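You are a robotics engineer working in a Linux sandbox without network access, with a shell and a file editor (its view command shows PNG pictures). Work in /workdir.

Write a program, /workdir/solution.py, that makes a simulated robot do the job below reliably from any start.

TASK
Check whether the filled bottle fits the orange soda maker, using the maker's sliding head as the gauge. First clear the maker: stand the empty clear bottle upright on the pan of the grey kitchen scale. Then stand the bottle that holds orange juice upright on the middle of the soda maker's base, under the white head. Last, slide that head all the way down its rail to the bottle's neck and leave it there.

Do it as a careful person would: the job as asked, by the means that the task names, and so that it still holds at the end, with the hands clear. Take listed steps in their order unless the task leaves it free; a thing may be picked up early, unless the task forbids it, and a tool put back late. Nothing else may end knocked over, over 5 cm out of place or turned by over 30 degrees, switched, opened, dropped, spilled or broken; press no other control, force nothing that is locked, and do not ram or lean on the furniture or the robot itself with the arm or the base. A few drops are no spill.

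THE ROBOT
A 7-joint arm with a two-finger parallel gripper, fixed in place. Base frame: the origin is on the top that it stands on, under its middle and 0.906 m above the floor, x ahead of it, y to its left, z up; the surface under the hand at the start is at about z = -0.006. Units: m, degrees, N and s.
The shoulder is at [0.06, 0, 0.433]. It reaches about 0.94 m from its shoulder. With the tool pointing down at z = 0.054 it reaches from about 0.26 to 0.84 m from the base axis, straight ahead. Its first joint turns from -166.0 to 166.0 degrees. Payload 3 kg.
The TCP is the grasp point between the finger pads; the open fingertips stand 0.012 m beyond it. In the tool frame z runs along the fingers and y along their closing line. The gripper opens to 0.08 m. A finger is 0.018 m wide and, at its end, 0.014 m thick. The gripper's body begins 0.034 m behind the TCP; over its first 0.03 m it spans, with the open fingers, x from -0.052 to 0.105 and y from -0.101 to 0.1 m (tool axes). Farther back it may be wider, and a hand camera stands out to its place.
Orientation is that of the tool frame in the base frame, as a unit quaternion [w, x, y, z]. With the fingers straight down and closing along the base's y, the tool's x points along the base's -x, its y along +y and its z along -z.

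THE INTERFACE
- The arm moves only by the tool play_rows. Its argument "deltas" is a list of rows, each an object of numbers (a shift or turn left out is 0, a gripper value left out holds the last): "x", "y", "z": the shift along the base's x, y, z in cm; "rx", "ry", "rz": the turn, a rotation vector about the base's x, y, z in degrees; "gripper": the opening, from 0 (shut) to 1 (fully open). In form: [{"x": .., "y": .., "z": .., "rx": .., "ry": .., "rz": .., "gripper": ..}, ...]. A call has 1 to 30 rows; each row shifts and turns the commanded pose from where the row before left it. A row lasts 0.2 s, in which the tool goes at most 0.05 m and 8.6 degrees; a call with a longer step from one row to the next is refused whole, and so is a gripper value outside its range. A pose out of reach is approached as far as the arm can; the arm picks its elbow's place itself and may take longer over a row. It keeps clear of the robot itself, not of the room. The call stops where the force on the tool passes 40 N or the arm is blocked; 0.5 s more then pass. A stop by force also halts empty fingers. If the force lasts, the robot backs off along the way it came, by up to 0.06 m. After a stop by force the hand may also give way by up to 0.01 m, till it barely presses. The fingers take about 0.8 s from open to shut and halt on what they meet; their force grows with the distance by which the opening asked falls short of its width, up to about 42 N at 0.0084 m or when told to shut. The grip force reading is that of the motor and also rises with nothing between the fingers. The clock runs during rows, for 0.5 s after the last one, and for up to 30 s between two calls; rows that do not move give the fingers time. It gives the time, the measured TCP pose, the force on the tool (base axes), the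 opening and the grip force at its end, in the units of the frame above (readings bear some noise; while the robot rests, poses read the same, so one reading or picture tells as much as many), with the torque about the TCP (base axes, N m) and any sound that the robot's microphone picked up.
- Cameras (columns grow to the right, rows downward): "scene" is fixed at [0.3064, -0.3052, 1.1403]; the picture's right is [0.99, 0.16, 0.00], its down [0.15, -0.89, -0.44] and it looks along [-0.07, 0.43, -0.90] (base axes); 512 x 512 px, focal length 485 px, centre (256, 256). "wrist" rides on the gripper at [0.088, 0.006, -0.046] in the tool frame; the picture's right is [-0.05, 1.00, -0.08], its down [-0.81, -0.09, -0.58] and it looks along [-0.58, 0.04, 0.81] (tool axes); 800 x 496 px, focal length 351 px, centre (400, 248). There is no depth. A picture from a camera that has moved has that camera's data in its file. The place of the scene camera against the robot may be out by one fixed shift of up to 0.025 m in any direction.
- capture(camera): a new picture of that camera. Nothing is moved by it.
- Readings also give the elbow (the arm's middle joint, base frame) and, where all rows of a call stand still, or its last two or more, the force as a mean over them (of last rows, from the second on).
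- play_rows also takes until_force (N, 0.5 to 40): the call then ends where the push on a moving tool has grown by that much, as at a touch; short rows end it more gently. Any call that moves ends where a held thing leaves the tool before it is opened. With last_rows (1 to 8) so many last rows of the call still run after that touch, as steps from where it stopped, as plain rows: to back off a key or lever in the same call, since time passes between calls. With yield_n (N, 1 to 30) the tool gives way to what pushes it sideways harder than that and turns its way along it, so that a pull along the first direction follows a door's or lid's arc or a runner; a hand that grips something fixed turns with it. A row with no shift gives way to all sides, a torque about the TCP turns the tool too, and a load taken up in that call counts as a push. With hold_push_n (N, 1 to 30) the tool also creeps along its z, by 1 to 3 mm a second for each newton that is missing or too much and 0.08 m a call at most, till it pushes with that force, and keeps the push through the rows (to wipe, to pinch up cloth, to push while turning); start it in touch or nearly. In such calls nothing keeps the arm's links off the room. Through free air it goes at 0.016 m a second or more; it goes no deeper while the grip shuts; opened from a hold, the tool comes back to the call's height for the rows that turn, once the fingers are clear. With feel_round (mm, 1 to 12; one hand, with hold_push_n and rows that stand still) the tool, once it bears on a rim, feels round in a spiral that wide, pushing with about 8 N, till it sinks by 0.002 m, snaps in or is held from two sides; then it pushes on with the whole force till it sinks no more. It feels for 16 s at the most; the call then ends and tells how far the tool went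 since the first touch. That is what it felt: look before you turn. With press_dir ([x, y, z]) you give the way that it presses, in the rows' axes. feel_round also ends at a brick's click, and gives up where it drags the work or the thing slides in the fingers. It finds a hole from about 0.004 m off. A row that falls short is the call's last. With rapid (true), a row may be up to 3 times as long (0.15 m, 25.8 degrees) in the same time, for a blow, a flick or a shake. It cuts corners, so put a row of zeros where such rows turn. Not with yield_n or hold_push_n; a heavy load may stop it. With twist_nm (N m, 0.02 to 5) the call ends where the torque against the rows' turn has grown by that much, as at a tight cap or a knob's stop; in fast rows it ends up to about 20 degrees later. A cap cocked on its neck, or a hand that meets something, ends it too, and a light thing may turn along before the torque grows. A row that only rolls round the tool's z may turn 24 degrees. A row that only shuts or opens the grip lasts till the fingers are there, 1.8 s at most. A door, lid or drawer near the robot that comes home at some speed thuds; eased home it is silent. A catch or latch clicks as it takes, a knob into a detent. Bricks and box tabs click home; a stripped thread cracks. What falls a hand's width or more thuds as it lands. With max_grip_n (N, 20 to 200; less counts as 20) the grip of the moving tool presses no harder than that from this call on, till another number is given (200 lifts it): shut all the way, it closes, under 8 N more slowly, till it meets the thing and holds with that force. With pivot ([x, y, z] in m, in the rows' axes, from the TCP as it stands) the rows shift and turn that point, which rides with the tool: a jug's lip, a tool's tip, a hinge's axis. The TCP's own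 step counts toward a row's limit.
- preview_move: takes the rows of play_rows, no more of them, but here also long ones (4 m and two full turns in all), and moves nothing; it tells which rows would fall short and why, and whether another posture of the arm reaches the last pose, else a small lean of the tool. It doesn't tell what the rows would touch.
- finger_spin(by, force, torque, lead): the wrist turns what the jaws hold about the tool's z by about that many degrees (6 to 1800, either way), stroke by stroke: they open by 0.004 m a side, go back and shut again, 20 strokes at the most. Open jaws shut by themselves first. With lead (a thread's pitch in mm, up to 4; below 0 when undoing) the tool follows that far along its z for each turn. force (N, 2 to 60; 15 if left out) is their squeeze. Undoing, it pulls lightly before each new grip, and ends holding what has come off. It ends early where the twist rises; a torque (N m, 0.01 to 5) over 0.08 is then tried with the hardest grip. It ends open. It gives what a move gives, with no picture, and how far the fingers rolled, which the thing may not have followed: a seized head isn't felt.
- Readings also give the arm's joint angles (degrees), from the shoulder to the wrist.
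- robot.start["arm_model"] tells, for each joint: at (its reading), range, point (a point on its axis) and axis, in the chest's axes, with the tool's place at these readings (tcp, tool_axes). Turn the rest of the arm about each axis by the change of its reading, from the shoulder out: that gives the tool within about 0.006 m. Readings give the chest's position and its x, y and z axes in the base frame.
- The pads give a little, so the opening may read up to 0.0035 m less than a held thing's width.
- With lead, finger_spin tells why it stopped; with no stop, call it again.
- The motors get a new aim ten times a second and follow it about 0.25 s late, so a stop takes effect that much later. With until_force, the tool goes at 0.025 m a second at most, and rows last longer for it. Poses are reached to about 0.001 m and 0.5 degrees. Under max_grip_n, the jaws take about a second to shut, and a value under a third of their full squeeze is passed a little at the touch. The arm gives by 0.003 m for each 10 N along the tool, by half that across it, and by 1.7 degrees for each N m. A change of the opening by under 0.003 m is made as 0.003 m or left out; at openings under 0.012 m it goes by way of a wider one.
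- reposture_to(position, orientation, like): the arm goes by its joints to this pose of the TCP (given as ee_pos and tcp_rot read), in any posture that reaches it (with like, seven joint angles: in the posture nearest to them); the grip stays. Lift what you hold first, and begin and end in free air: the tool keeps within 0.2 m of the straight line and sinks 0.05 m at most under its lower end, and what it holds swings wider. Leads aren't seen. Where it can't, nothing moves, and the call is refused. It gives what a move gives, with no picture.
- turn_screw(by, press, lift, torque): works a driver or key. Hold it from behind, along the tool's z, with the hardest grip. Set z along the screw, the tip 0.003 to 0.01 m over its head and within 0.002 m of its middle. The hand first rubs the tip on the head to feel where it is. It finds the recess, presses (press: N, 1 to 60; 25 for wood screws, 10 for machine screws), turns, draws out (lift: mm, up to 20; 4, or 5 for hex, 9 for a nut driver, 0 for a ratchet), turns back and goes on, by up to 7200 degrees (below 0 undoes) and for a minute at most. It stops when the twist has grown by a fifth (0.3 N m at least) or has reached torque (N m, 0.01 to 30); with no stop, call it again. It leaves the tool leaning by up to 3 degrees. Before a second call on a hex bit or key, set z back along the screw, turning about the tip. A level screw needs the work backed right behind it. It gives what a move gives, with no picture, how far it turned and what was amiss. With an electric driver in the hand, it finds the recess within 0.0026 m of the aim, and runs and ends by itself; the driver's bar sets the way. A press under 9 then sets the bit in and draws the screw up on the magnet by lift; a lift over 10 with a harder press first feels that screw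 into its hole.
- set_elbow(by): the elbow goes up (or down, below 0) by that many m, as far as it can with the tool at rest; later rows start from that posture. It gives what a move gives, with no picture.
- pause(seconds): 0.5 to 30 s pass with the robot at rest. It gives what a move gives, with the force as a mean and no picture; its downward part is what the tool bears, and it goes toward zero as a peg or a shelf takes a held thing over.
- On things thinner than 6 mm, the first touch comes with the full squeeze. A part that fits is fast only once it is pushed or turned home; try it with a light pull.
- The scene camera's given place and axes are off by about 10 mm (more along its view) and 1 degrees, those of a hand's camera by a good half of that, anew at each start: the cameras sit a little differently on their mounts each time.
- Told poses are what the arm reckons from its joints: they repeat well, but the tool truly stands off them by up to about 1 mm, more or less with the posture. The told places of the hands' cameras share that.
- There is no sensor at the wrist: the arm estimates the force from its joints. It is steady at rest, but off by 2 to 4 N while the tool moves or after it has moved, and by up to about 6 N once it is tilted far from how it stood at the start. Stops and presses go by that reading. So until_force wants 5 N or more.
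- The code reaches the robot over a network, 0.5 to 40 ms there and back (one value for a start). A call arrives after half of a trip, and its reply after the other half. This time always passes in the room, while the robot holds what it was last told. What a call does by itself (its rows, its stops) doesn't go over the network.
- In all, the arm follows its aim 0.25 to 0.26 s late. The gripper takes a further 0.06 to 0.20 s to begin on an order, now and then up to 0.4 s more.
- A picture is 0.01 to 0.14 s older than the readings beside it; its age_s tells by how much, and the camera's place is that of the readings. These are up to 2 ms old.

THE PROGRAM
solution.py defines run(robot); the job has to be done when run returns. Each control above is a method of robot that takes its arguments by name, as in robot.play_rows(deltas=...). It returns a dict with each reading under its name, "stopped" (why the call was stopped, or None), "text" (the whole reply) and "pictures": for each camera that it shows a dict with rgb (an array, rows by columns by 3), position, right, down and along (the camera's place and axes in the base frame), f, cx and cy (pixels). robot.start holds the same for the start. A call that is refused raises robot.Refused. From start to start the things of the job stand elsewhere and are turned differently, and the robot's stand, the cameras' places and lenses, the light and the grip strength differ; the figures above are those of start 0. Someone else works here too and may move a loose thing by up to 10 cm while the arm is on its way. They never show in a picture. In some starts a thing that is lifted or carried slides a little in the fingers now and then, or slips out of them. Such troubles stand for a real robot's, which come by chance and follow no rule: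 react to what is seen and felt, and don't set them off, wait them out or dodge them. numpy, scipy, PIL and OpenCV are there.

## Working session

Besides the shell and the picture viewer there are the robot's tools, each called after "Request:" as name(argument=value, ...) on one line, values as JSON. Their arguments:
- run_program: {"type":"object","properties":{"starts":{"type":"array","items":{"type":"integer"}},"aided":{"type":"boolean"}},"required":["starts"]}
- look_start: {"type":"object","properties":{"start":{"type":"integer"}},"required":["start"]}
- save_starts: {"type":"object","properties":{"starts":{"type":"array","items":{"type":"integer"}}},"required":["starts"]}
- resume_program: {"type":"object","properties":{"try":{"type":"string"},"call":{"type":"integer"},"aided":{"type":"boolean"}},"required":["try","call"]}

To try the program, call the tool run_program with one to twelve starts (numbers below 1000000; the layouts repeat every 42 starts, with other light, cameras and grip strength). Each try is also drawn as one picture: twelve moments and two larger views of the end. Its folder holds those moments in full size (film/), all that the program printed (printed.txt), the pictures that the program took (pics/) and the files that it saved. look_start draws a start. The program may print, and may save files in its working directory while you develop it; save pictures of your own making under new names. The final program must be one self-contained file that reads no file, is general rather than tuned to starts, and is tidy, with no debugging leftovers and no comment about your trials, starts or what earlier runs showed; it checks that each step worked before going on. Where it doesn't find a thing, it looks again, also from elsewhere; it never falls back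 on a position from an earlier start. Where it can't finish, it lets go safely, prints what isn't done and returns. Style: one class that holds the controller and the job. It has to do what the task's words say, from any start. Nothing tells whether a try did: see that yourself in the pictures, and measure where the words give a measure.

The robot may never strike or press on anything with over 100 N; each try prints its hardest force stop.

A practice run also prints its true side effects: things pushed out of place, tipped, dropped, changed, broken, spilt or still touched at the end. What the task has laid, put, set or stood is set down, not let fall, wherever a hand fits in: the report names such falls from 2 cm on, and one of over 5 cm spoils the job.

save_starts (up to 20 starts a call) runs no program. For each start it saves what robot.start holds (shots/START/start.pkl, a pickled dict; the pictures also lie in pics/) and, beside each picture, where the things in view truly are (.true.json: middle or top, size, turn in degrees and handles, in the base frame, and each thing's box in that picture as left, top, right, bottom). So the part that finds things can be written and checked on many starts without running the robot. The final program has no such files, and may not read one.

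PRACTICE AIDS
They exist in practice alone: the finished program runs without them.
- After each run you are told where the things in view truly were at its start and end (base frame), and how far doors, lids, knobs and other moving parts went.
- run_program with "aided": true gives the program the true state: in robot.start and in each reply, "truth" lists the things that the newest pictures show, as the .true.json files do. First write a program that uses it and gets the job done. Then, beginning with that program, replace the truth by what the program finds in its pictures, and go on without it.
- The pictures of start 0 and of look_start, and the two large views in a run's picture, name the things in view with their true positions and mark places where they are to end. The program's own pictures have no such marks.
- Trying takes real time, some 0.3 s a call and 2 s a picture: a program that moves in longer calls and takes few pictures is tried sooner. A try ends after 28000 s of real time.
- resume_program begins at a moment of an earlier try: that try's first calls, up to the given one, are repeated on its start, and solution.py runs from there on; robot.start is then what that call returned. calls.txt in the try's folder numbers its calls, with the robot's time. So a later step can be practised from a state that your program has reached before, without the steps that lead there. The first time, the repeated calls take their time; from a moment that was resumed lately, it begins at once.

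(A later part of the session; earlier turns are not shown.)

Request:
run_program(starts=[19,21,22,23,24,26,27,28,71,113,1010,1021], aided=true)

```text
start 19: the program ran to its end; ended at 247 s after 136 calls; force stops 0; side effects: none; picture: runs/015_start19/film.png
truly, at the start (base frame, m): soda bottle middle [0.504, 0.412, 0.116], turned -93.0 degrees; kitchen scale pan top [0.279, -0.201, 0.015], turned -94.0 degrees; soda bottle middle [0.362, 0.348, 0.1], turned 102.0 degrees; soda maker base top [0.504, 0.412, 0.013], turned -93.0 degrees; soda maker head middle [0.526, 0.411, 0.314], slid to 0.0004 (shut 0.0, open 0.075); citrus press lever middle [0.54, 0.199, 0.309], turned to 59.9 degrees (shut -8.0, open 70.0); kitchen window sash middle [0.772, -0.007, 0.481], slid to -0.0 (shut 0.0, open 0.305); churn crank middle [0.508, -0.008, 0.202], turned to -0.0 degrees (shut 0.0, open 360.0)
truly, at the end (base frame, m): soda bottle middle [0.279, -0.197, 0.118], turned 145.0 degrees; kitchen scale pan top [0.279, -0.201, 0.015], turned -94.0 degrees; soda bottle middle [0.503, 0.413, 0.116], turned 112.0 degrees; soda maker base top [0.504, 0.412, 0.013], turned -93.0 degrees; soda maker head middle [0.526, 0.411, 0.24], slid to 0.075 (shut 0.0, open 0.075); citrus press lever middle [0.54, 0.199, 0.309], turned to 59.9 degrees (shut -8.0, open 70.0); churn crank middle [0.508, -0.008, 0.202], turned to -0.0 degrees (shut 0.0, open 360.0); kitchen window sash middle [0.772, -0.007, 0.481], slid to -0.0 (shut 0.0, open 0.305)
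truly, parts that move: soda maker head slides from 0 (shut) to 75 (open) mm: 0.4 at the start, 0.4 to 75 on the way, 75 at the end; citrus press lever turns from -8 (shut) to 70 (open) degrees: 59.9 at the start, 59.9 to 59.9 on the way, 59.9 at the end; kitchen window sash slides from 0 (shut) to 305 (open) mm: -0 at the start, -0 to -0 on the way, -0 at the end; churn crank turns from 0 (shut) to 360 (open) degrees: -0 at the start, -0 to -0 on the way, -0 at the end; soda maker gas button slides from 0 (shut) to 3 (open) mm: -0 at the start, -0 to -0 on the way, -0 at the end; pepper mill crank turns from 0 (shut) to 360 (open) degrees: -0 at the start, -0 to -0 on the way, -0 at the end; jar sealer door turns from 0 (shut) to 110 (open) degrees: 0 at the start, 0 to 0 on the way, 0 at the end; churn paddle turns from 0 (shut) to 360 (open) degrees: 0 at the start, 0 to 0 on the way, 0 at the end
 Done: the juice bottle fits the soda maker.

start 21: the program ran to its end; ended at 207 s after 112 calls; force stops 0; side effects: none; picture: runs/015_start21/film.png
truly, at the start (base frame, m): soda bottle middle [0.496, 0.543, 0.111], turned -83.0 degrees; kitchen scale pan top [0.29, -0.021, 0.01], turned -76.0 degrees; soda bottle middle [0.399, 0.37, 0.095], turned 176.0 degrees; soda maker base top [0.496, 0.543, 0.008], turned -83.0 degrees; soda maker head middle [0.517, 0.546, 0.309], slid to 0.0004 (shut 0.0, open 0.075); citrus press lever middle [0.568, 0.366, 0.304], turned to 59.9 degrees (shut -8.0, open 70.0); soda maker gas button middle [0.62, 0.558, 0.354], slid to -0.0 (shut 0.0, open 0.003)
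truly, at the end (base frame, m): soda bottle middle [0.29, -0.019, 0.113], turned 156.0 degrees; kitchen scale pan top [0.29, -0.021, 0.01], turned -76.0 degrees; soda bottle middle [0.493, 0.543, 0.111], turned -165.0 degrees; soda maker base top [0.496, 0.543, 0.008], turned -83.0 degrees; soda maker head middle [0.517, 0.546, 0.234], slid to 0.075 (shut 0.0, open 0.075); kitchen window sash middle [0.768, 0.139, 0.476], slid to -0.0 (shut 0.0, open 0.305); churn crank middle [0.549, 0.16, 0.196], turned to -0.0 degrees (shut 0.0, open 360.0); pepper mill crank middle [0.585, -0.049, 0.146], turned to -0.0 degrees (shut 0.0, open 360.0)
truly, parts that move: soda maker head slides from 0 (shut) to 75 (open) mm: 0.4 at the start, 0.4 to 75 on the way, 75 at the end; citrus press lever turns from -8 (shut) to 70 (open) degrees: 59.9 at the start, 59.9 to 59.9 on the way, 59.9 at the end; soda maker gas button slides from 0 (shut) to 3 (open) mm: -0 at the start, -0 to -0 on the way, -0 at the end; churn crank turns from 0 (shut) to 360 (open) degrees: -0 at the start, -0 to -0 on the way, -0 at the end; kitchen window sash slides from 0 (shut) to 305 (open) mm: -0 at the start, -0 to -0 on the way, -0 at the end; pepper mill crank turns from 0 (shut) to 360 (open) degrees: -0 at the start, -0 to -0 on the way, -0 at the end; jar sealer door turns from 0 (shut) to 110 (open) degrees: 0 at the start, 0 to 0 on the way, 0 at the end; stand mixer speed dial turns from 0 (shut) to 120 (open) degrees: 0 at the start, 0 to 0 on the way, 0 at the end
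 Done: the juice bottle fits the soda maker.

start 22: the program ran to its end; ended at 247 s after 139 calls; force stops 0; side effects: none; picture: runs/015_start22/film.png
truly, at the start (base frame, m): soda bottle middle [0.475, 0.307, 0.115], turned -92.0 degrees; kitchen scale pan top [0.286, -0.295, 0.014], turned -86.0 degrees; soda bottle middle [0.354, 0.229, 0.099], turned 89.0 degrees; soda maker base top [0.475, 0.307, 0.012], turned -92.0 degrees; soda maker head middle [0.496, 0.306, 0.313], slid to 0.0004 (shut 0.0, open 0.075); kitchen window sash middle [0.77, -0.092, 0.48], slid to -0.0 (shut 0.0, open 0.305); kitchen window lock middle [0.77, -0.092, 0.703], turned to 0.0 degrees (shut 0.0, open 90.0); citrus press lever middle [0.521, 0.096, 0.308], turned to 59.9 degrees (shut -8.0, open 70.0); churn crank middle [0.608, -0.125, 0.201], turned to -0.0 degrees (shut 0.0, open 360.0)
truly, at the end (base frame, m): soda bottle middle [0.286, -0.284, 0.117], turned 156.0 degrees; kitchen scale pan top [0.286, -0.295, 0.014], turned -86.0 degrees; soda bottle middle [0.472, 0.306, 0.115], turned 115.0 degrees; soda maker head middle [0.496, 0.306, 0.239], slid to 0.075 (shut 0.0, open 0.075); citrus press lever middle [0.521, 0.096, 0.308], turned to 59.9 degrees (shut -8.0, open 70.0); kitchen window sash middle [0.77, -0.092, 0.48], slid to -0.0 (shut 0.0, open 0.305); kitchen window lock middle [0.77, -0.092, 0.703], turned to 0.0 degrees (shut 0.0, open 90.0); soda maker gas button middle [0.599, 0.303, 0.359], slid to -0.0 (shut 0.0, open 0.003); churn crank middle [0.608, -0.125, 0.201], turned to -0.0 degrees (shut 0.0, open 360.0)
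truly, parts that move: soda maker head slides from 0 (shut) to 75 (open) mm: 0.4 at the start, 0.4 to 75 on the way, 75 at the end; kitchen window sash slides from 0 (shut) to 305 (open) mm: -0 at the start, -0 to -0 on the way, -0 at the end; kitchen window lock turns from 0 (shut) to 90 (open) degrees: 0 at the start, 0 to 0 on the way, 0 at the end; citrus press lever turns from -8 (shut) to 70 (open) degrees: 59.9 at the start, 59.9 to 59.9 on the way, 59.9 at the end; churn crank turns from 0 (shut) to 360 (open) degrees: -0 at the start, -0 to -0 on the way, -0 at the end; soda maker gas button slides from 0 (shut) to 3 (open) mm: -0 at the start, -0 to -0 on the way, -0 at the end; stand mixer speed dial turns from 0 (shut) to 120 (open) degrees: 0 at the start, 0 to 0 on the way, 0 at the end; stand mixer head turns from 0 (shut) to 50 (open) degrees: -0 at the start, -0 to -0 on the way, -0 at the end
 Done: the juice bottle fits the soda maker.

start 23: the program ran to its end; ended at 244 s after 135 calls; force stops 0; side effects: none; picture: runs/015_start23/film.png
truly, at the start (base frame, m): soda bottle middle [0.514, 0.349, 0.119], turned -80.0 degrees; kitchen scale pan top [0.29, -0.192, 0.018], turned -97.0 degrees; soda bottle middle [0.385, 0.319, 0.103], turned 99.0 degrees; soda maker head middle [0.535, 0.353, 0.317], slid to 0.0004 (shut 0.0, open 0.075); citrus press lever middle [0.585, 0.182, 0.312], turned to 59.9 degrees (shut -8.0, open 70.0); soda maker gas button middle [0.637, 0.371, 0.362], slid to -0.0 (shut 0.0, open 0.003); stand mixer speed dial middle [0.587, 0.524, 0.288], turned to 0.0 degrees (shut 0.0, open 120.0); stand mixer head middle [0.515, 0.599, 0.285], turned to -0.0 degrees (shut 0.0, open 50.0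)
truly, at the end (base frame, m): soda bottle middle [0.29, -0.191, 0.121], turned 151.0 degrees; kitchen scale pan top [0.29, -0.192, 0.018], turned -97.0 degrees; soda bottle middle [0.515, 0.349, 0.119], turned 99.0 degrees; soda maker head middle [0.535, 0.353, 0.242], slid to 0.075 (shut 0.0, open 0.075); citrus press lever middle [0.585, 0.182, 0.312], turned to 59.9 degrees (shut -8.0, open 70.0); kitchen window sash middle [0.776, -0.052, 0.484], slid to -0.0 (shut 0.0, open 0.305); churn crank middle [0.579, -0.033, 0.204], turned to -0.0 degrees (shut 0.0, open 360.0)
truly, parts that move: soda maker head slides from 0 (shut) to 75 (open) mm: 0.4 at the start, 0.4 to 75 on the way, 75 at the end; citrus press lever turns from -8 (shut) to 70 (open) degrees: 59.9 at the start, 59.9 to 59.9 on the way, 59.9 at the end; soda maker gas button slides from 0 (shut) to 3 (open) mm: -0 at the start, -0 to -0 on the way, -0 at the end; stand mixer speed dial turns from 0 (shut) to 120 (open) degrees: 0 at the start, 0 to 0 on the way, 0 at the end; stand mixer head turns from 0 (shut) to 50 (open) degrees: -0 at the start, -0 to -0 on the way, -0 at the end; churn crank turns from 0 (shut) to 360 (open) degrees: -0 at the start, -0 to -0 on the way, -0 at the end; kitchen window sash slides from 0 (shut) to 305 (open) mm: -0 at the start, -0 to -0 on the way, -0 at the end; pepper mill crank turns from 0 (shut) to 360 (open) degrees: -0 at the start, -0 to -0 on the way, -0 at the end
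 Done: the juice bottle fits the soda maker.

start 24: the program ran to its end; ended at 253 s after 137 calls; force stops 0; side effects: none; picture: runs/015_start24/film.png
truly, at the start (base frame, m): soda bottle middle [0.519, 0.33, 0.111], turned -94.0 degrees; kitchen scale pan top [0.221, -0.241, 0.01], turned -97.0 degrees; soda bottle middle [0.355, 0.355, 0.095], turned -170.0 degrees; soda maker base top [0.519, 0.33, 0.008], turned -94.0 degrees; soda maker head middle [0.541, 0.328, 0.309], slid to 0.0004 (shut 0.0, open 0.075); citrus press lever middle [0.546, 0.108, 0.304], turned to 59.9 degrees (shut -8.0, open 70.0); kitchen window sash middle [0.737, -0.122, 0.477], slid to -0.0 (shut 0.0, open 0.305); churn crank middle [0.488, -0.115, 0.197], turned to -0.0 degrees (shut 0.0, open 360.0); soda maker gas button middle [0.644, 0.321, 0.355], slid to -0.0 (shut 0.0, open 0.003); butter churn middle [0.484, -0.073, 0.085], turned -85.0 degrees; pepper mill crank middle [0.531, -0.284, 0.147], turned to -0.0 degrees (shut 0.0, open 360.0)
truly, at the end (base frame, m): soda bottle middle [0.223, -0.242, 0.113], turned 130.0 degrees; kitchen scale pan top [0.221, -0.241, 0.01], turned -97.0 degrees; soda bottle middle [0.517, 0.329, 0.111], turned -173.0 degrees; soda maker base top [0.519, 0.33, 0.008], turned -94.0 degrees; soda maker head middle [0.541, 0.328, 0.235], slid to 0.075 (shut 0.0, open 0.075); citrus press lever middle [0.546, 0.108, 0.304], turned to 59.9 degrees (shut -8.0, open 70.0); kitchen window sash middle [0.737, -0.122, 0.477], slid to -0.0 (shut 0.0, open 0.305); churn crank middle [0.488, -0.115, 0.197], turned to -0.0 degrees (shut 0.0, open 360.0); soda maker gas button middle [0.644, 0.321, 0.355], slid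 to -0.0 (shut 0.0, open 0.003)
truly, parts that move: soda maker head slides from 0 (shut) to 75 (open) mm: 0.4 at the start, 0.4 to 75 on the way, 75 at the end; citrus press lever turns from -8 (shut) to 70 (open) degrees: 59.9 at the start, 59.9 to 59.9 on the way, 59.9 at the end; kitchen window sash slides from 0 (shut) to 305 (open) mm: -0 at the start, -0 to -0 on the way, -0 at the end; churn crank turns from 0 (shut) to 360 (open) degrees: -0 at the start, -0 to -0 on the way, -0 at the end; soda maker gas button slides from 0 (shut) to 3 (open) mm: -0 at the start, -0 to -0 on the way, -0 at the end; pepper mill crank turns from 0 (shut) to 360 (open) degrees: -0 at the start, -0 to -0 on the way, -0 at the end; stand mixer speed dial turns from 0 (shut) to 120 (open) degrees: 0 at the start, 0 to 0 on the way, 0 at the end; stand mixer head turns from 0 (shut) to 50 (open) degrees: -0 at the start, -0 to -0 on the way, -0 at the end
 Done: the juice bottle fits the soda maker.

start 26: the program ran to its end; ended at 317 s after 170 calls; force stops 2, the hardest at 59 N; side effects: none; picture: runs/015_start26/film.png
truly, at the start (base frame, m): soda bottle middle [0.537, 0.313, 0.113], turned -91.0 degrees; kitchen scale pan top [0.248, -0.231, 0.012], turned -101.0 degrees; soda bottle middle [0.381, 0.334, 0.097], turned -115.0 degrees; soda maker base top [0.537, 0.313, 0.01], turned -91.0 degrees; soda maker head middle [0.558, 0.313, 0.311], slid to 0.0004 (shut 0.0, open 0.075); citrus press lever middle [0.567, 0.131, 0.306], turned to 59.9 degrees (shut -8.0, open 70.0); soda maker gas button middle [0.662, 0.311, 0.356], slid to -0.0 (shut 0.0, open 0.003); churn crank middle [0.548, -0.095, 0.198], turned to -0.0 degrees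 (shut 0.0, open 360.0); kitchen window sash middle [0.748, -0.137, 0.478], slid to -0.0 (shut 0.0, open 0.305)
truly, at the end (base frame, m): soda bottle middle [0.247, -0.23, 0.115], turned 155.0 degrees; kitchen scale pan top [0.248, -0.231, 0.012], turned -101.0 degrees; soda bottle middle [0.535, 0.312, 0.113], turned -145.0 degrees; soda maker head middle [0.558, 0.313, 0.236], slid to 0.075 (shut 0.0, open 0.075); citrus press lever middle [0.567, 0.131, 0.306], turned to 59.9 degrees (shut -8.0, open 70.0); kitchen window sash middle [0.748, -0.137, 0.478], slid to -0.0 (shut 0.0, open 0.305); churn crank middle [0.548, -0.095, 0.198], turned to -0.0 degrees (shut 0.0, open 360.0); soda maker gas button middle [0.662, 0.311, 0.356], slid to -0.0 (shut 0.0, open 0.003)
truly, parts that move: soda maker head slides from 0 (shut) to 75 (open) mm: 0.4 at the start, 0.4 to 75 on the way, 75 at the end; citrus press lever turns from -8 (shut) to 70 (open) degrees: 59.9 at the start, 59.9 to 59.9 on the way, 59.9 at the end; soda maker gas button slides from 0 (shut) to 3 (open) mm: -0 at the start, -0 to -0 on the way, -0 at the end; churn crank turns from 0 (shut) to 360 (open) degrees: -0 at the start, -0 to -0 on the way, -0 at the end; kitchen window sash slides from 0 (shut) to 305 (open) mm: -0 at the start, -0 to -0 on the way, -0 at the end; stand mixer speed dial turns from 0 (shut) to 120 (open) degrees: 0 at the start, 0 to 0 on the way, 0 at the end; pepper mill crank turns from 0 (shut) to 360 (open) degrees: -0 at the start, -0 to -0 on the way, -0 at the end; stand mixer head turns from 0 (shut) to 50 (open) degrees: -0 at the start, -0 to -0 on the way, -0 at the end
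Trouble: the arm was stopped on its way. Done: the juice bottle fits the soda maker.

start 27: the program ran to its end; ended at 210 s after 114 calls; force stops 0; side effects: none; picture: runs/015_start27/film.png
truly, at the start (base frame, m): soda bottle middle [0.537, 0.314, 0.117], turned -88.0 degrees; kitchen scale pan top [0.257, -0.25, 0.016], turned -109.0 degrees; soda bottle middle [0.413, 0.168, 0.101], turned 15.0 degrees; soda maker base top [0.537, 0.314, 0.014], turned -88.0 degrees; soda maker head middle [0.559, 0.314, 0.315], slid to 0.0004 (shut 0.0, open 0.075); soda maker gas button middle [0.662, 0.318, 0.361], slid to -0.0 (shut 0.0, open 0.003); stand mixer head middle [0.564, 0.553, 0.284], turned to -0.0 degrees (shut 0.0, open 50.0); citrus press lever middle [0.596, 0.121, 0.31], turned to 59.9 degrees (shut -8.0, open 70.0)
truly, at the end (base frame, m): soda bottle middle [0.256, -0.252, 0.119], turned 144.0 degrees; kitchen scale pan top [0.257, -0.25, 0.016], turned -109.0 degrees; soda bottle middle [0.536, 0.312, 0.117], turned 51.0 degrees; soda maker head middle [0.559, 0.314, 0.241], slid to 0.075 (shut 0.0, open 0.075); citrus press lever middle [0.596, 0.121, 0.31], turned to 59.9 degrees (shut -8.0, open 70.0); kitchen window sash middle [0.768, -0.118, 0.482], slid to -0.0 (shut 0.0, open 0.305); churn crank middle [0.584, -0.078, 0.203], turned to -0.0 degrees (shut 0.0, open 360.0); soda maker gas button middle [0.662, 0.318, 0.361], slid to -0.0 (shut 0.0, open 0.003)
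truly, parts that move: soda maker head slides from 0 (shut) to 75 (open) mm: 0.4 at the start, 0.4 to 75 on the way, 75 at the end; soda maker gas button slides from 0 (shut) to 3 (open) mm: -0 at the start, -0 to -0 on the way, -0 at the end; stand mixer head turns from 0 (shut) to 50 (open) degrees: -0 at the start, -0 to -0 on the way, -0 at the end; citrus press lever turns from -8 (shut) to 70 (open) degrees: 59.9 at the start, 59.9 to 59.9 on the way, 59.9 at the end; churn crank turns from 0 (shut) to 360 (open) degrees: -0 at the start, -0 to -0 on the way, -0 at the end; kitchen window sash slides from 0 (shut) to 305 (open) mm: -0 at the start, -0 to -0 on the way, -0 at the end; pepper mill crank turns from 0 (shut) to 360 (open) degrees: -0 at the start, -0 to -0 on the way, -0 at the end; stand mixer speed dial turns from 0 (shut) to 120 (open) degrees: 0 at the start, 0 to 0 on the way, 0 at the end
 Done: the juice bottle fits the soda maker.

start 28: the program did not end by itself; ended at 28 s after 22 calls; force stops 0; side effects: none; picture: runs/015_start28/film.png
truly, at the start (base frame, m): soda bottle middle [0.486, 0.361, 0.119], turned -88.0 degrees; kitchen scale pan top [0.228, -0.23, 0.018], turned -90.0 degrees; soda bottle middle [0.312, 0.321, 0.103], turned -119.0 degrees; soda maker base top [0.486, 0.361, 0.016], turned -88.0 degrees; soda maker head middle [0.508, 0.361, 0.317], slid to 0.0004 (shut 0.0, open 0.075); citrus press lever middle [0.549, 0.165, 0.312], turned to 59.9 degrees (shut -8.0, open 70.0); churn crank middle [0.474, -0.028, 0.205], turned to -0.0 degrees (shut 0.0, open 360.0); soda maker gas button middle [0.611, 0.365, 0.363], slid to -0.0 (shut 0.0, open 0.003); kitchen window sash middle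 [0.735, -0.073, 0.484], slid to -0.0 (shut 0.0, open 0.305)
truly, at the end (base frame, m): soda bottle middle [0.486, 0.361, 0.119], turned -88.0 degrees; kitchen scale pan top [0.228, -0.23, 0.018], turned -90.0 degrees; soda bottle middle [0.312, 0.321, 0.103], turned -119.0 degrees; soda maker base top [0.486, 0.361, 0.016], turned -88.0 degrees; soda maker head middle [0.508, 0.361, 0.317], slid to 0.0004 (shut 0.0, open 0.075); stand mixer head middle [0.488, 0.583, 0.286], turned to -0.0 degrees (shut 0.0, open 50.0); soda maker gas button middle [0.611, 0.365, 0.363], slid to -0.0 (shut 0.0, open 0.003); stand mixer speed dial middle [0.559, 0.507, 0.288], turned to 0.0 degrees (shut 0.0, open 120.0); citrus press lever middle [0.549, 0.165, 0.312], turned to 59.9 degrees (shut -8.0, open 70.0); stand mixer beater middle [0.408, 0.586, 0.131], turned to 0.0 degrees (shut 0.0, open 180.0); mixer bowl middle [0.407, 0.568, 0.115], turned -92.0 degrees; soda maker middle [0.541, 0.362, 0.18], turned -88.0 degrees; rice bowl middle [0.169, 0.422, 0.033], turned -38.0 degrees; stand mixer middle [0.478, 0.583, 0.112], turned -92.0 degrees
truly, parts that move: soda maker head slides from 0 (shut) to 75 (open) mm: 0.4 at the start, 0.4 to 0.4 on the way, 0.4 at the end; citrus press lever turns from -8 (shut) to 70 (open) degrees: 59.9 at the start, 59.9 to 59.9 on the way, 59.9 at the end; churn crank turns from 0 (shut) to 360 (open) degrees: -0 at the start, -0 to -0 on the way, -0 at the end; soda maker gas button slides from 0 (shut) to 3 (open) mm: -0 at the start, -0 to -0 on the way, -0 at the end; kitchen window sash slides from 0 (shut) to 305 (open) mm: -0 at the start, -0 to -0 on the way, -0 at the end; stand mixer head turns from 0 (shut) to 50 (open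) degrees: -0 at the start, -0 to -0 on the way, -0 at the end; stand mixer speed dial turns from 0 (shut) to 120 (open) degrees: 0 at the start, 0 to 0 on the way, 0 at the end; pepper mill crank turns from 0 (shut) to 360 (open) degrees: -0 at the start, -0 to -0 on the way, -0 at the end

start 71: the program ran to its end; ended at 254 s after 137 calls; force stops 0; side effects: none; picture: runs/015_start71/film.png
truly, at the start (base frame, m): soda bottle middle [0.436, 0.444, 0.113], turned -76.0 degrees; kitchen scale pan top [0.306, -0.136, 0.012], turned -92.0 degrees; soda bottle middle [0.285, 0.454, 0.097], turned -74.0 degrees; soda maker base top [0.436, 0.444, 0.01], turned -76.0 degrees; soda maker head middle [0.457, 0.449, 0.311], slid to 0.0004 (shut 0.0, open 0.075)
truly, at the end (base frame, m): soda bottle middle [0.306, -0.138, 0.115], turned 161.0 degrees; kitchen scale pan top [0.306, -0.136, 0.012], turned -92.0 degrees; soda bottle middle [0.439, 0.446, 0.113], turned -104.0 degrees; soda maker base top [0.436, 0.444, 0.01], turned -76.0 degrees; soda maker head middle [0.457, 0.449, 0.236], slid to 0.075 (shut 0.0, open 0.075); kitchen window sash middle [0.758, 0.07, 0.478], slid to -0.0 (shut 0.0, open 0.305); citrus press lever middle [0.523, 0.269, 0.306], turned to 59.9 degrees (shut -8.0, open 70.0); churn crank middle [0.556, 0.072, 0.199], turned to -0.0 degrees (shut 0.0, open 360.0); pepper mill crank middle [0.594, -0.135, 0.148], turned to -0.0 degrees (shut 0.0, open 360.0)
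truly, parts that move: soda maker head slides from 0 (shut) to 75 (open) mm: 0.4 at the start, 0.4 to 75 on the way, 75 at the end; citrus press lever turns from -8 (shut) to 70 (open) degrees: 59.9 at the start, 59.9 to 59.9 on the way, 59.9 at the end; soda maker gas button slides from 0 (shut) to 3 (open) mm: -0 at the start, -0 to -0 on the way, -0 at the end; kitchen window sash slides from 0 (shut) to 305 (open) mm: -0 at the start, -0 to -0 on the way, -0 at the end; churn crank turns from 0 (shut) to 360 (open) degrees: -0 at the start, -0 to -0 on the way, -0 at the end; pepper mill crank turns from 0 (shut) to 360 (open) degrees: -0 at the start, -0 to -0 on the way, -0 at the end; jar sealer door turns from 0 (shut) to 110 (open) degrees: 0 at the start, 0 to 0 on the way, 0 at the end; stand mixer speed dial turns from 0 (shut) to 120 (open) degrees: 0 at the start, 0 to 0 on the way, 0 at the end
 Done: the juice bottle fits the soda maker.

start 113: the program ran to its end; ended at 246 s after 136 calls; force stops 0; side effects: none; picture: runs/015_start113/film.png
truly, at the start (base frame, m): soda bottle middle [0.436, 0.444, 0.118], turned -76.0 degrees; kitchen scale pan top [0.306, -0.136, 0.017], turned -92.0 degrees; soda bottle middle [0.285, 0.454, 0.102], turned -74.0 degrees; soda maker base top [0.436, 0.444, 0.015], turned -76.0 degrees; soda maker head middle [0.457, 0.449, 0.316], slid to 0.0004 (shut 0.0, open 0.075); citrus press lever middle [0.523, 0.269, 0.311], turned to 59.9 degrees (shut -8.0, open 70.0); soda maker gas button middle [0.558, 0.474, 0.362], slid to -0.0 (shut 0.0, open 0.003); stand mixer speed dial middle [0.497, 0.617, 0.287], turned to 0.0 degrees (shut 0.0, open 120.0)
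truly, at the end (base frame, m): soda bottle middle [0.306, -0.127, 0.12], turned 156.0 degrees; kitchen scale pan top [0.306, -0.136, 0.017], turned -92.0 degrees; soda bottle middle [0.433, 0.442, 0.118], turned -95.0 degrees; soda maker head middle [0.457, 0.449, 0.241], slid to 0.075 (shut 0.0, open 0.075); kitchen window sash middle [0.758, 0.07, 0.483], slid to -0.0 (shut 0.0, open 0.305); citrus press lever middle [0.523, 0.269, 0.311], turned to 59.9 degrees (shut -8.0, open 70.0); churn crank middle [0.556, 0.072, 0.203], turned to -0.0 degrees (shut 0.0, open 360.0); pepper mill crank middle [0.594, -0.135, 0.153], turned to -0.0 degrees (shut 0.0, open 360.0)
truly, parts that move: soda maker head slides from 0 (shut) to 75 (open) mm: 0.4 at the start, 0.4 to 75 on the way, 75 at the end; citrus press lever turns from -8 (shut) to 70 (open) degrees: 59.9 at the start, 59.9 to 59.9 on the way, 59.9 at the end; soda maker gas button slides from 0 (shut) to 3 (open) mm: -0 at the start, -0 to -0 on the way, -0 at the end; stand mixer speed dial turns from 0 (shut) to 120 (open) degrees: 0 at the start, 0 to 0 on the way, 0 at the end; kitchen window sash slides from 0 (shut) to 305 (open) mm: -0 at the start, -0 to -0 on the way, -0 at the end; churn crank turns from 0 (shut) to 360 (open) degrees: -0 at the start, -0 to -0 on the way, -0 at the end; pepper mill crank turns from 0 (shut) to 360 (open) degrees: -0 at the start, -0 to -0 on the way, -0 at the end; jar sealer door turns from 0 (shut) to 110 (open) degrees: 0 at the start, 0 to 0 on the way, 0 at the end
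 Done: the juice bottle fits the soda maker.

start 1010: the program ran to its end; ended at 205 s after 113 calls; force stops 0; side effects: none; picture: runs/015_start1010/film.png
truly, at the start (base frame, m): soda bottle middle [0.458, 0.365, 0.112], turned -91.0 degrees; kitchen scale pan top [0.205, -0.213, 0.011], turned -95.0 degrees; soda bottle middle [0.338, 0.22, 0.096], turned -1.0 degrees; soda maker base top [0.458, 0.365, 0.009], turned -91.0 degrees; soda maker head middle [0.48, 0.364, 0.311], slid to 0.0004 (shut 0.0, open 0.075)
truly, at the end (base frame, m): soda bottle middle [0.212, -0.205, 0.114], turned 120.0 degrees; soda bottle middle [0.457, 0.365, 0.112], turned 31.0 degrees; soda maker head middle [0.48, 0.364, 0.236], slid to 0.075 (shut 0.0, open 0.075); citrus press lever middle [0.523, 0.147, 0.306], turned to 59.9 degrees (shut -8.0, open 70.0); kitchen window sash middle [0.72, -0.063, 0.478], slid to -0.0 (shut 0.0, open 0.305); churn crank middle [0.569, -0.073, 0.198], turned to -0.0 degrees (shut 0.0, open 360.0); soda maker gas button middle [0.583, 0.363, 0.356], slid to -0.0 (shut 0.0, open 0.003)
truly, parts that move: soda maker head slides from 0 (shut) to 75 (open) mm: 0.4 at the start, 0.4 to 75 on the way, 75 at the end; soda maker gas button slides from 0 (shut) to 3 (open) mm: -0 at the start, -0 to -0 on the way, -0 at the end; citrus press lever turns from -8 (shut) to 70 (open) degrees: 59.9 at the start, 59.9 to 59.9 on the way, 59.9 at the end; stand mixer head turns from 0 (shut) to 50 (open) degrees: -0 at the start, -0 to -0 on the way, -0 at the end; stand mixer speed dial turns from 0 (shut) to 120 (open) degrees: 0 at the start, 0 to 0 on the way, 0 at the end; kitchen window sash slides from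 0 (shut) to 305 (open) mm: -0 at the start, -0 to -0 on the way, -0 at the end; churn crank turns from 0 (shut) to 360 (open) degrees: -0 at the start, -0 to -0 on the way, -0 at the end; pepper mill crank turns from 0 (shut) to 360 (open) degrees: -0 at the start, -0 to -0 on the way, -0 at the end
 Done: the juice bottle fits the soda maker.

start 1021: the program ran to its end; ended at 202 s after 112 calls; force stops 0; side effects: none; picture: runs/015_start1021/film.png
truly, at the start (base frame, m): soda bottle middle [0.51, 0.251, 0.119], turned -101.0 degrees; kitchen scale pan top [0.258, -0.322, 0.018], turned -87.0 degrees; soda bottle middle [0.367, 0.094, 0.103], turned 72.0 degrees; soda maker base top [0.51, 0.251, 0.016], turned -101.0 degrees; soda maker head middle [0.531, 0.247, 0.316], slid to 0.0008 (shut 0.0, open 0.075); citrus press lever middle [0.572, 0.059, 0.312], turned to 59.9 degrees (shut -8.0, open 70.0); soda maker gas button middle [0.633, 0.228, 0.362], slid to -0.0 (shut 0.0, open 0.003); stand mixer speed dial middle [0.58, 0.402, 0.288], turned to 0.0 degrees (shut 0.0, open 120.0); soda maker middle [0.564, 0.241, 0.18], turned -101.0 degrees; stand mixer head middle [0.508, 0.477, 0.285], turned to -0.0 degrees (shut 0.0, open 50.0); churn crank middle [0.59, -0.142, 0.204], turned to -0.0 degrees (shut 0.0, open 360.0); kitchen window sash middle [0.76, -0.177, 0.484], slid to -0.0 (shut 0.0, open 0.305)
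truly, at the end (base frame, m): soda bottle middle [0.259, -0.32, 0.121], turned 156.0 degrees; kitchen scale pan top [0.258, -0.322, 0.018], turned -87.0 degrees; soda bottle middle [0.51, 0.252, 0.119], turned 116.0 degrees; soda maker head middle [0.531, 0.247, 0.242], slid to 0.075 (shut 0.0, open 0.075); citrus press lever middle [0.572, 0.059, 0.312], turned to 59.9 degrees (shut -8.0, open 70.0); soda maker gas button middle [0.633, 0.228, 0.362], slid to -0.0 (shut 0.0, open 0.003); kitchen window sash middle [0.76, -0.177, 0.484], slid to -0.0 (shut 0.0, open 0.305); churn crank middle [0.59, -0.142, 0.204], turned to -0.0 degrees (shut 0.0, open 360.0)
truly, parts that move: soda maker head slides from 0 (shut) to 75 (open) mm: 0.8 at the start, 0.8 to 75 on the way, 75 at the end; citrus press lever turns from -8 (shut) to 70 (open) degrees: 59.9 at the start, 59.9 to 59.9 on the way, 59.9 at the end; soda maker gas button slides from 0 (shut) to 3 (open) mm: -0 at the start, -0 to -0 on the way, -0 at the end; stand mixer speed dial turns from 0 (shut) to 120 (open) degrees: 0 at the start, 0 to 0 on the way, 0 at the end; stand mixer head turns from 0 (shut) to 50 (open) degrees: -0 at the start, -0 to -0 on the way, -0 at the end; churn crank turns from 0 (shut) to 360 (open) degrees: -0 at the start, -0 to -0 on the way, -0 at the end; kitchen window sash slides from 0 (shut) to 305 (open) mm: -0 at the start, -0 to -0 on the way, -0 at the end; pepper mill crank turns from 0 (shut) to 360 (open) degrees: -0 at the start, -0 to -0 on the way, -0 at the end
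 Done: the juice bottle fits the soda maker.
```

```bash
cd /workdir/dev && python summ.py 015
```

```text
015_start1010 ref 1 wide 0 F 13 m:0.54/0.7/2 s:0.73/0.8/1 e:0.32/0.0/2 j:0.69/0.8/2 h:0.40/1.0/0 play_r 25 85.2stopped in row 11: the force on the tool changed by as much as was ask; rel3; rel0
015_start1021 ref 0 wide 0 F 9 m:0.60/0.6/1 s:0.71/0.9/1 e:0.36/0.0/2 j:0.62/0.5/1 h:0.35/1.0/0 play_r 26 84.5stopped in row 13: the force on the tool changed by as much as was ask; rel0; rel0
015_start113 ref 0 wide 0 F 9 m:0.56/0.4/3 s:0.75/0.9/3 e:0.34/0.0/5 j:0.61/0.5/4 h:0.33/1.0/0 rel0; grip 0.0449->0.0435 t111.2; play_r 26 129.stopped in row 11: the force on the tool changed by as much as was ask; rel2; rel0
015_start19 ref 1 wide 0 F 8 m:0.43/0.2/2 s:0.71/0.9/2 e:0.37/0.0/6 j:0.60/0.4/5 h:0.37/1.0/0 rel0; play_r 25 129.stopped in row 12: the force on the tool changed by as much as was ask; rel1; rel0
015_start21 ref 1 wide 0 F 10 m:0.52/0.5/2 s:0.72/1.0/2 e:0.43/0.0/2 j:0.68/0.8/2 h:0.48/1.0/0 play_r 25 84.3stopped in row 12: the force on the tool changed by as much as was ask; rel0; rel0
015_start22 ref 1 wide 0 F 8 m:0.52/0.5/6 s:0.71/0.9/1 e:0.50/0.0/2 j:0.57/0.7/1 h:0.58/1.0/0 rel0; play_r 25 130.stopped in row 11: the force on the tool changed by as much as was ask; rel3; rel0
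015_start23 ref 1 wide 0 F 12 m:0.58/0.4/2 s:0.71/0.9/2 e:0.42/0.0/2 j:0.61/0.6/2 h:0.43/1.0/0 rel0; play_r 25 127.stopped in row 12: the force on the tool changed by as much as was ask; rel0; rel0
015_start24 ref 1 wide 0 F 16 m:0.51/0.3/4 s:0.68/0.9/1 e:0.43/0.0/3 j:0.62/0.6/2 h:0.44/1.0/0 rel1; play_r 26 134.stopped in row 12: the force on the tool changed by as much as was ask; rel0; rel0
015_start26 ref 0 wide 0 F 13 m:0.58/0.3/2 s:0.71/0.9/2 e:0.32/0.0/5 j:0.63/0.4/5 h:0.36/1.0/0 rel1; play_r 25 130.stopped in row 6: the force on the tool changed by as much as was aske; play_r 22 131.stopped in row 2: the force on the tool changed by as much as was aske; rel0; grip 0.0439->0.0 t176.5; repost 0 176.5stopped: the held thing left the tool; the commanded pose is now the m; repost 0 179.0stopped: the force on the tool passed its limit at 40 N (the readings ; play_r 3 185.8stopped in row 3: the force on the tool passed its limit at 59 N (the ; grip 0.0428->0.0418 t255.4; rel0
015_start27 ref 1 wide 0 F 10 m:0.51/0.7/3 s:0.69/0.9/1 e:0.37/0.0/2 j:0.62/0.7/2 h:0.49/1.0/0 play_r 25 87.0stopped in row 12: the force on the tool changed by as much as was ask; rel0; rel0Traceback (most recent call last):
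  File "/workdir/dev/summ.py", line 4, in <module>
    L=open(d+'/trace.txt').read().split('\n');lo={};er={};ev=[];tag='';w=None;ref=0;tilt=0;wide=0;F=0
      ~~~~^^^^^^^^^^^^^^^^
FileNotFoundError: [Errno 2] No such file or directory: '/workdir/runs/015_start28/trace.txt'
```

```bash
cd /workdir; ls; ls runs | tail -20; cat runs/015_start28/printed.txt; cat runs/015_start28/calls.txt; ls runs/015_start28 runs/015_start28/pics; wc -l src/*.py
```

```text
build.sh
dev
pics
runs
shots
solution.py
src
start0
014_start14
014_start15
014_start16
014_start17
014_start18
014_start29
014_start6
014_start9
015_start1010
015_start1021
015_start113
015_start19
015_start21
015_start22
015_start23
015_start24
015_start26
015_start27
015_start28
015_start71
1 1.9 s reposture_to
2 3.1 s pause
3 3.1 s capture
4 5.3 s reposture_to
5 6.5 s pause
6 6.5 s capture
7 8.6 s reposture_to
8 9.8 s pause
9 9.8 s capture
10 12.0 s reposture_to
11 13.2 s pause
12 13.2 s capture
13 17.9 s reposture_to
14 20.0 s reposture_to
15 21.1 s pause
16 21.2 s capture
17 23.8 s reposture_to
18 25.0 s pause
19 25.0 s capture
20 27.0 s reposture_to
21 28.1 s pause
22 28.1 s capture
runs/015_start28:
calls.txt
film
film.png
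pics
printed.txt
solution.py

runs/015_start28/pics:
000_scene.json
000_scene.png
000_wrist.json
000_wrist.png
003_wrist.json
003_wrist.png
007_wrist.json
007_wrist.png
010_wrist.json
010_wrist.png
014_wrist.json
014_wrist.png
019_wrist.json
019_wrist.png
023_wrist.json
023_wrist.png
026_wrist.json
026_wrist.png
   17 src/aided.py
   35 src/devrun.py
   24 src/exp1.py
   86 src/exp2.py
   26 src/exp3.py
  147 src/head.py
  287 src/job.py
  222 src/motion.py
    4 src/run.py
   35 src/spy.py
  193 src/vision.py
 1076 total
```

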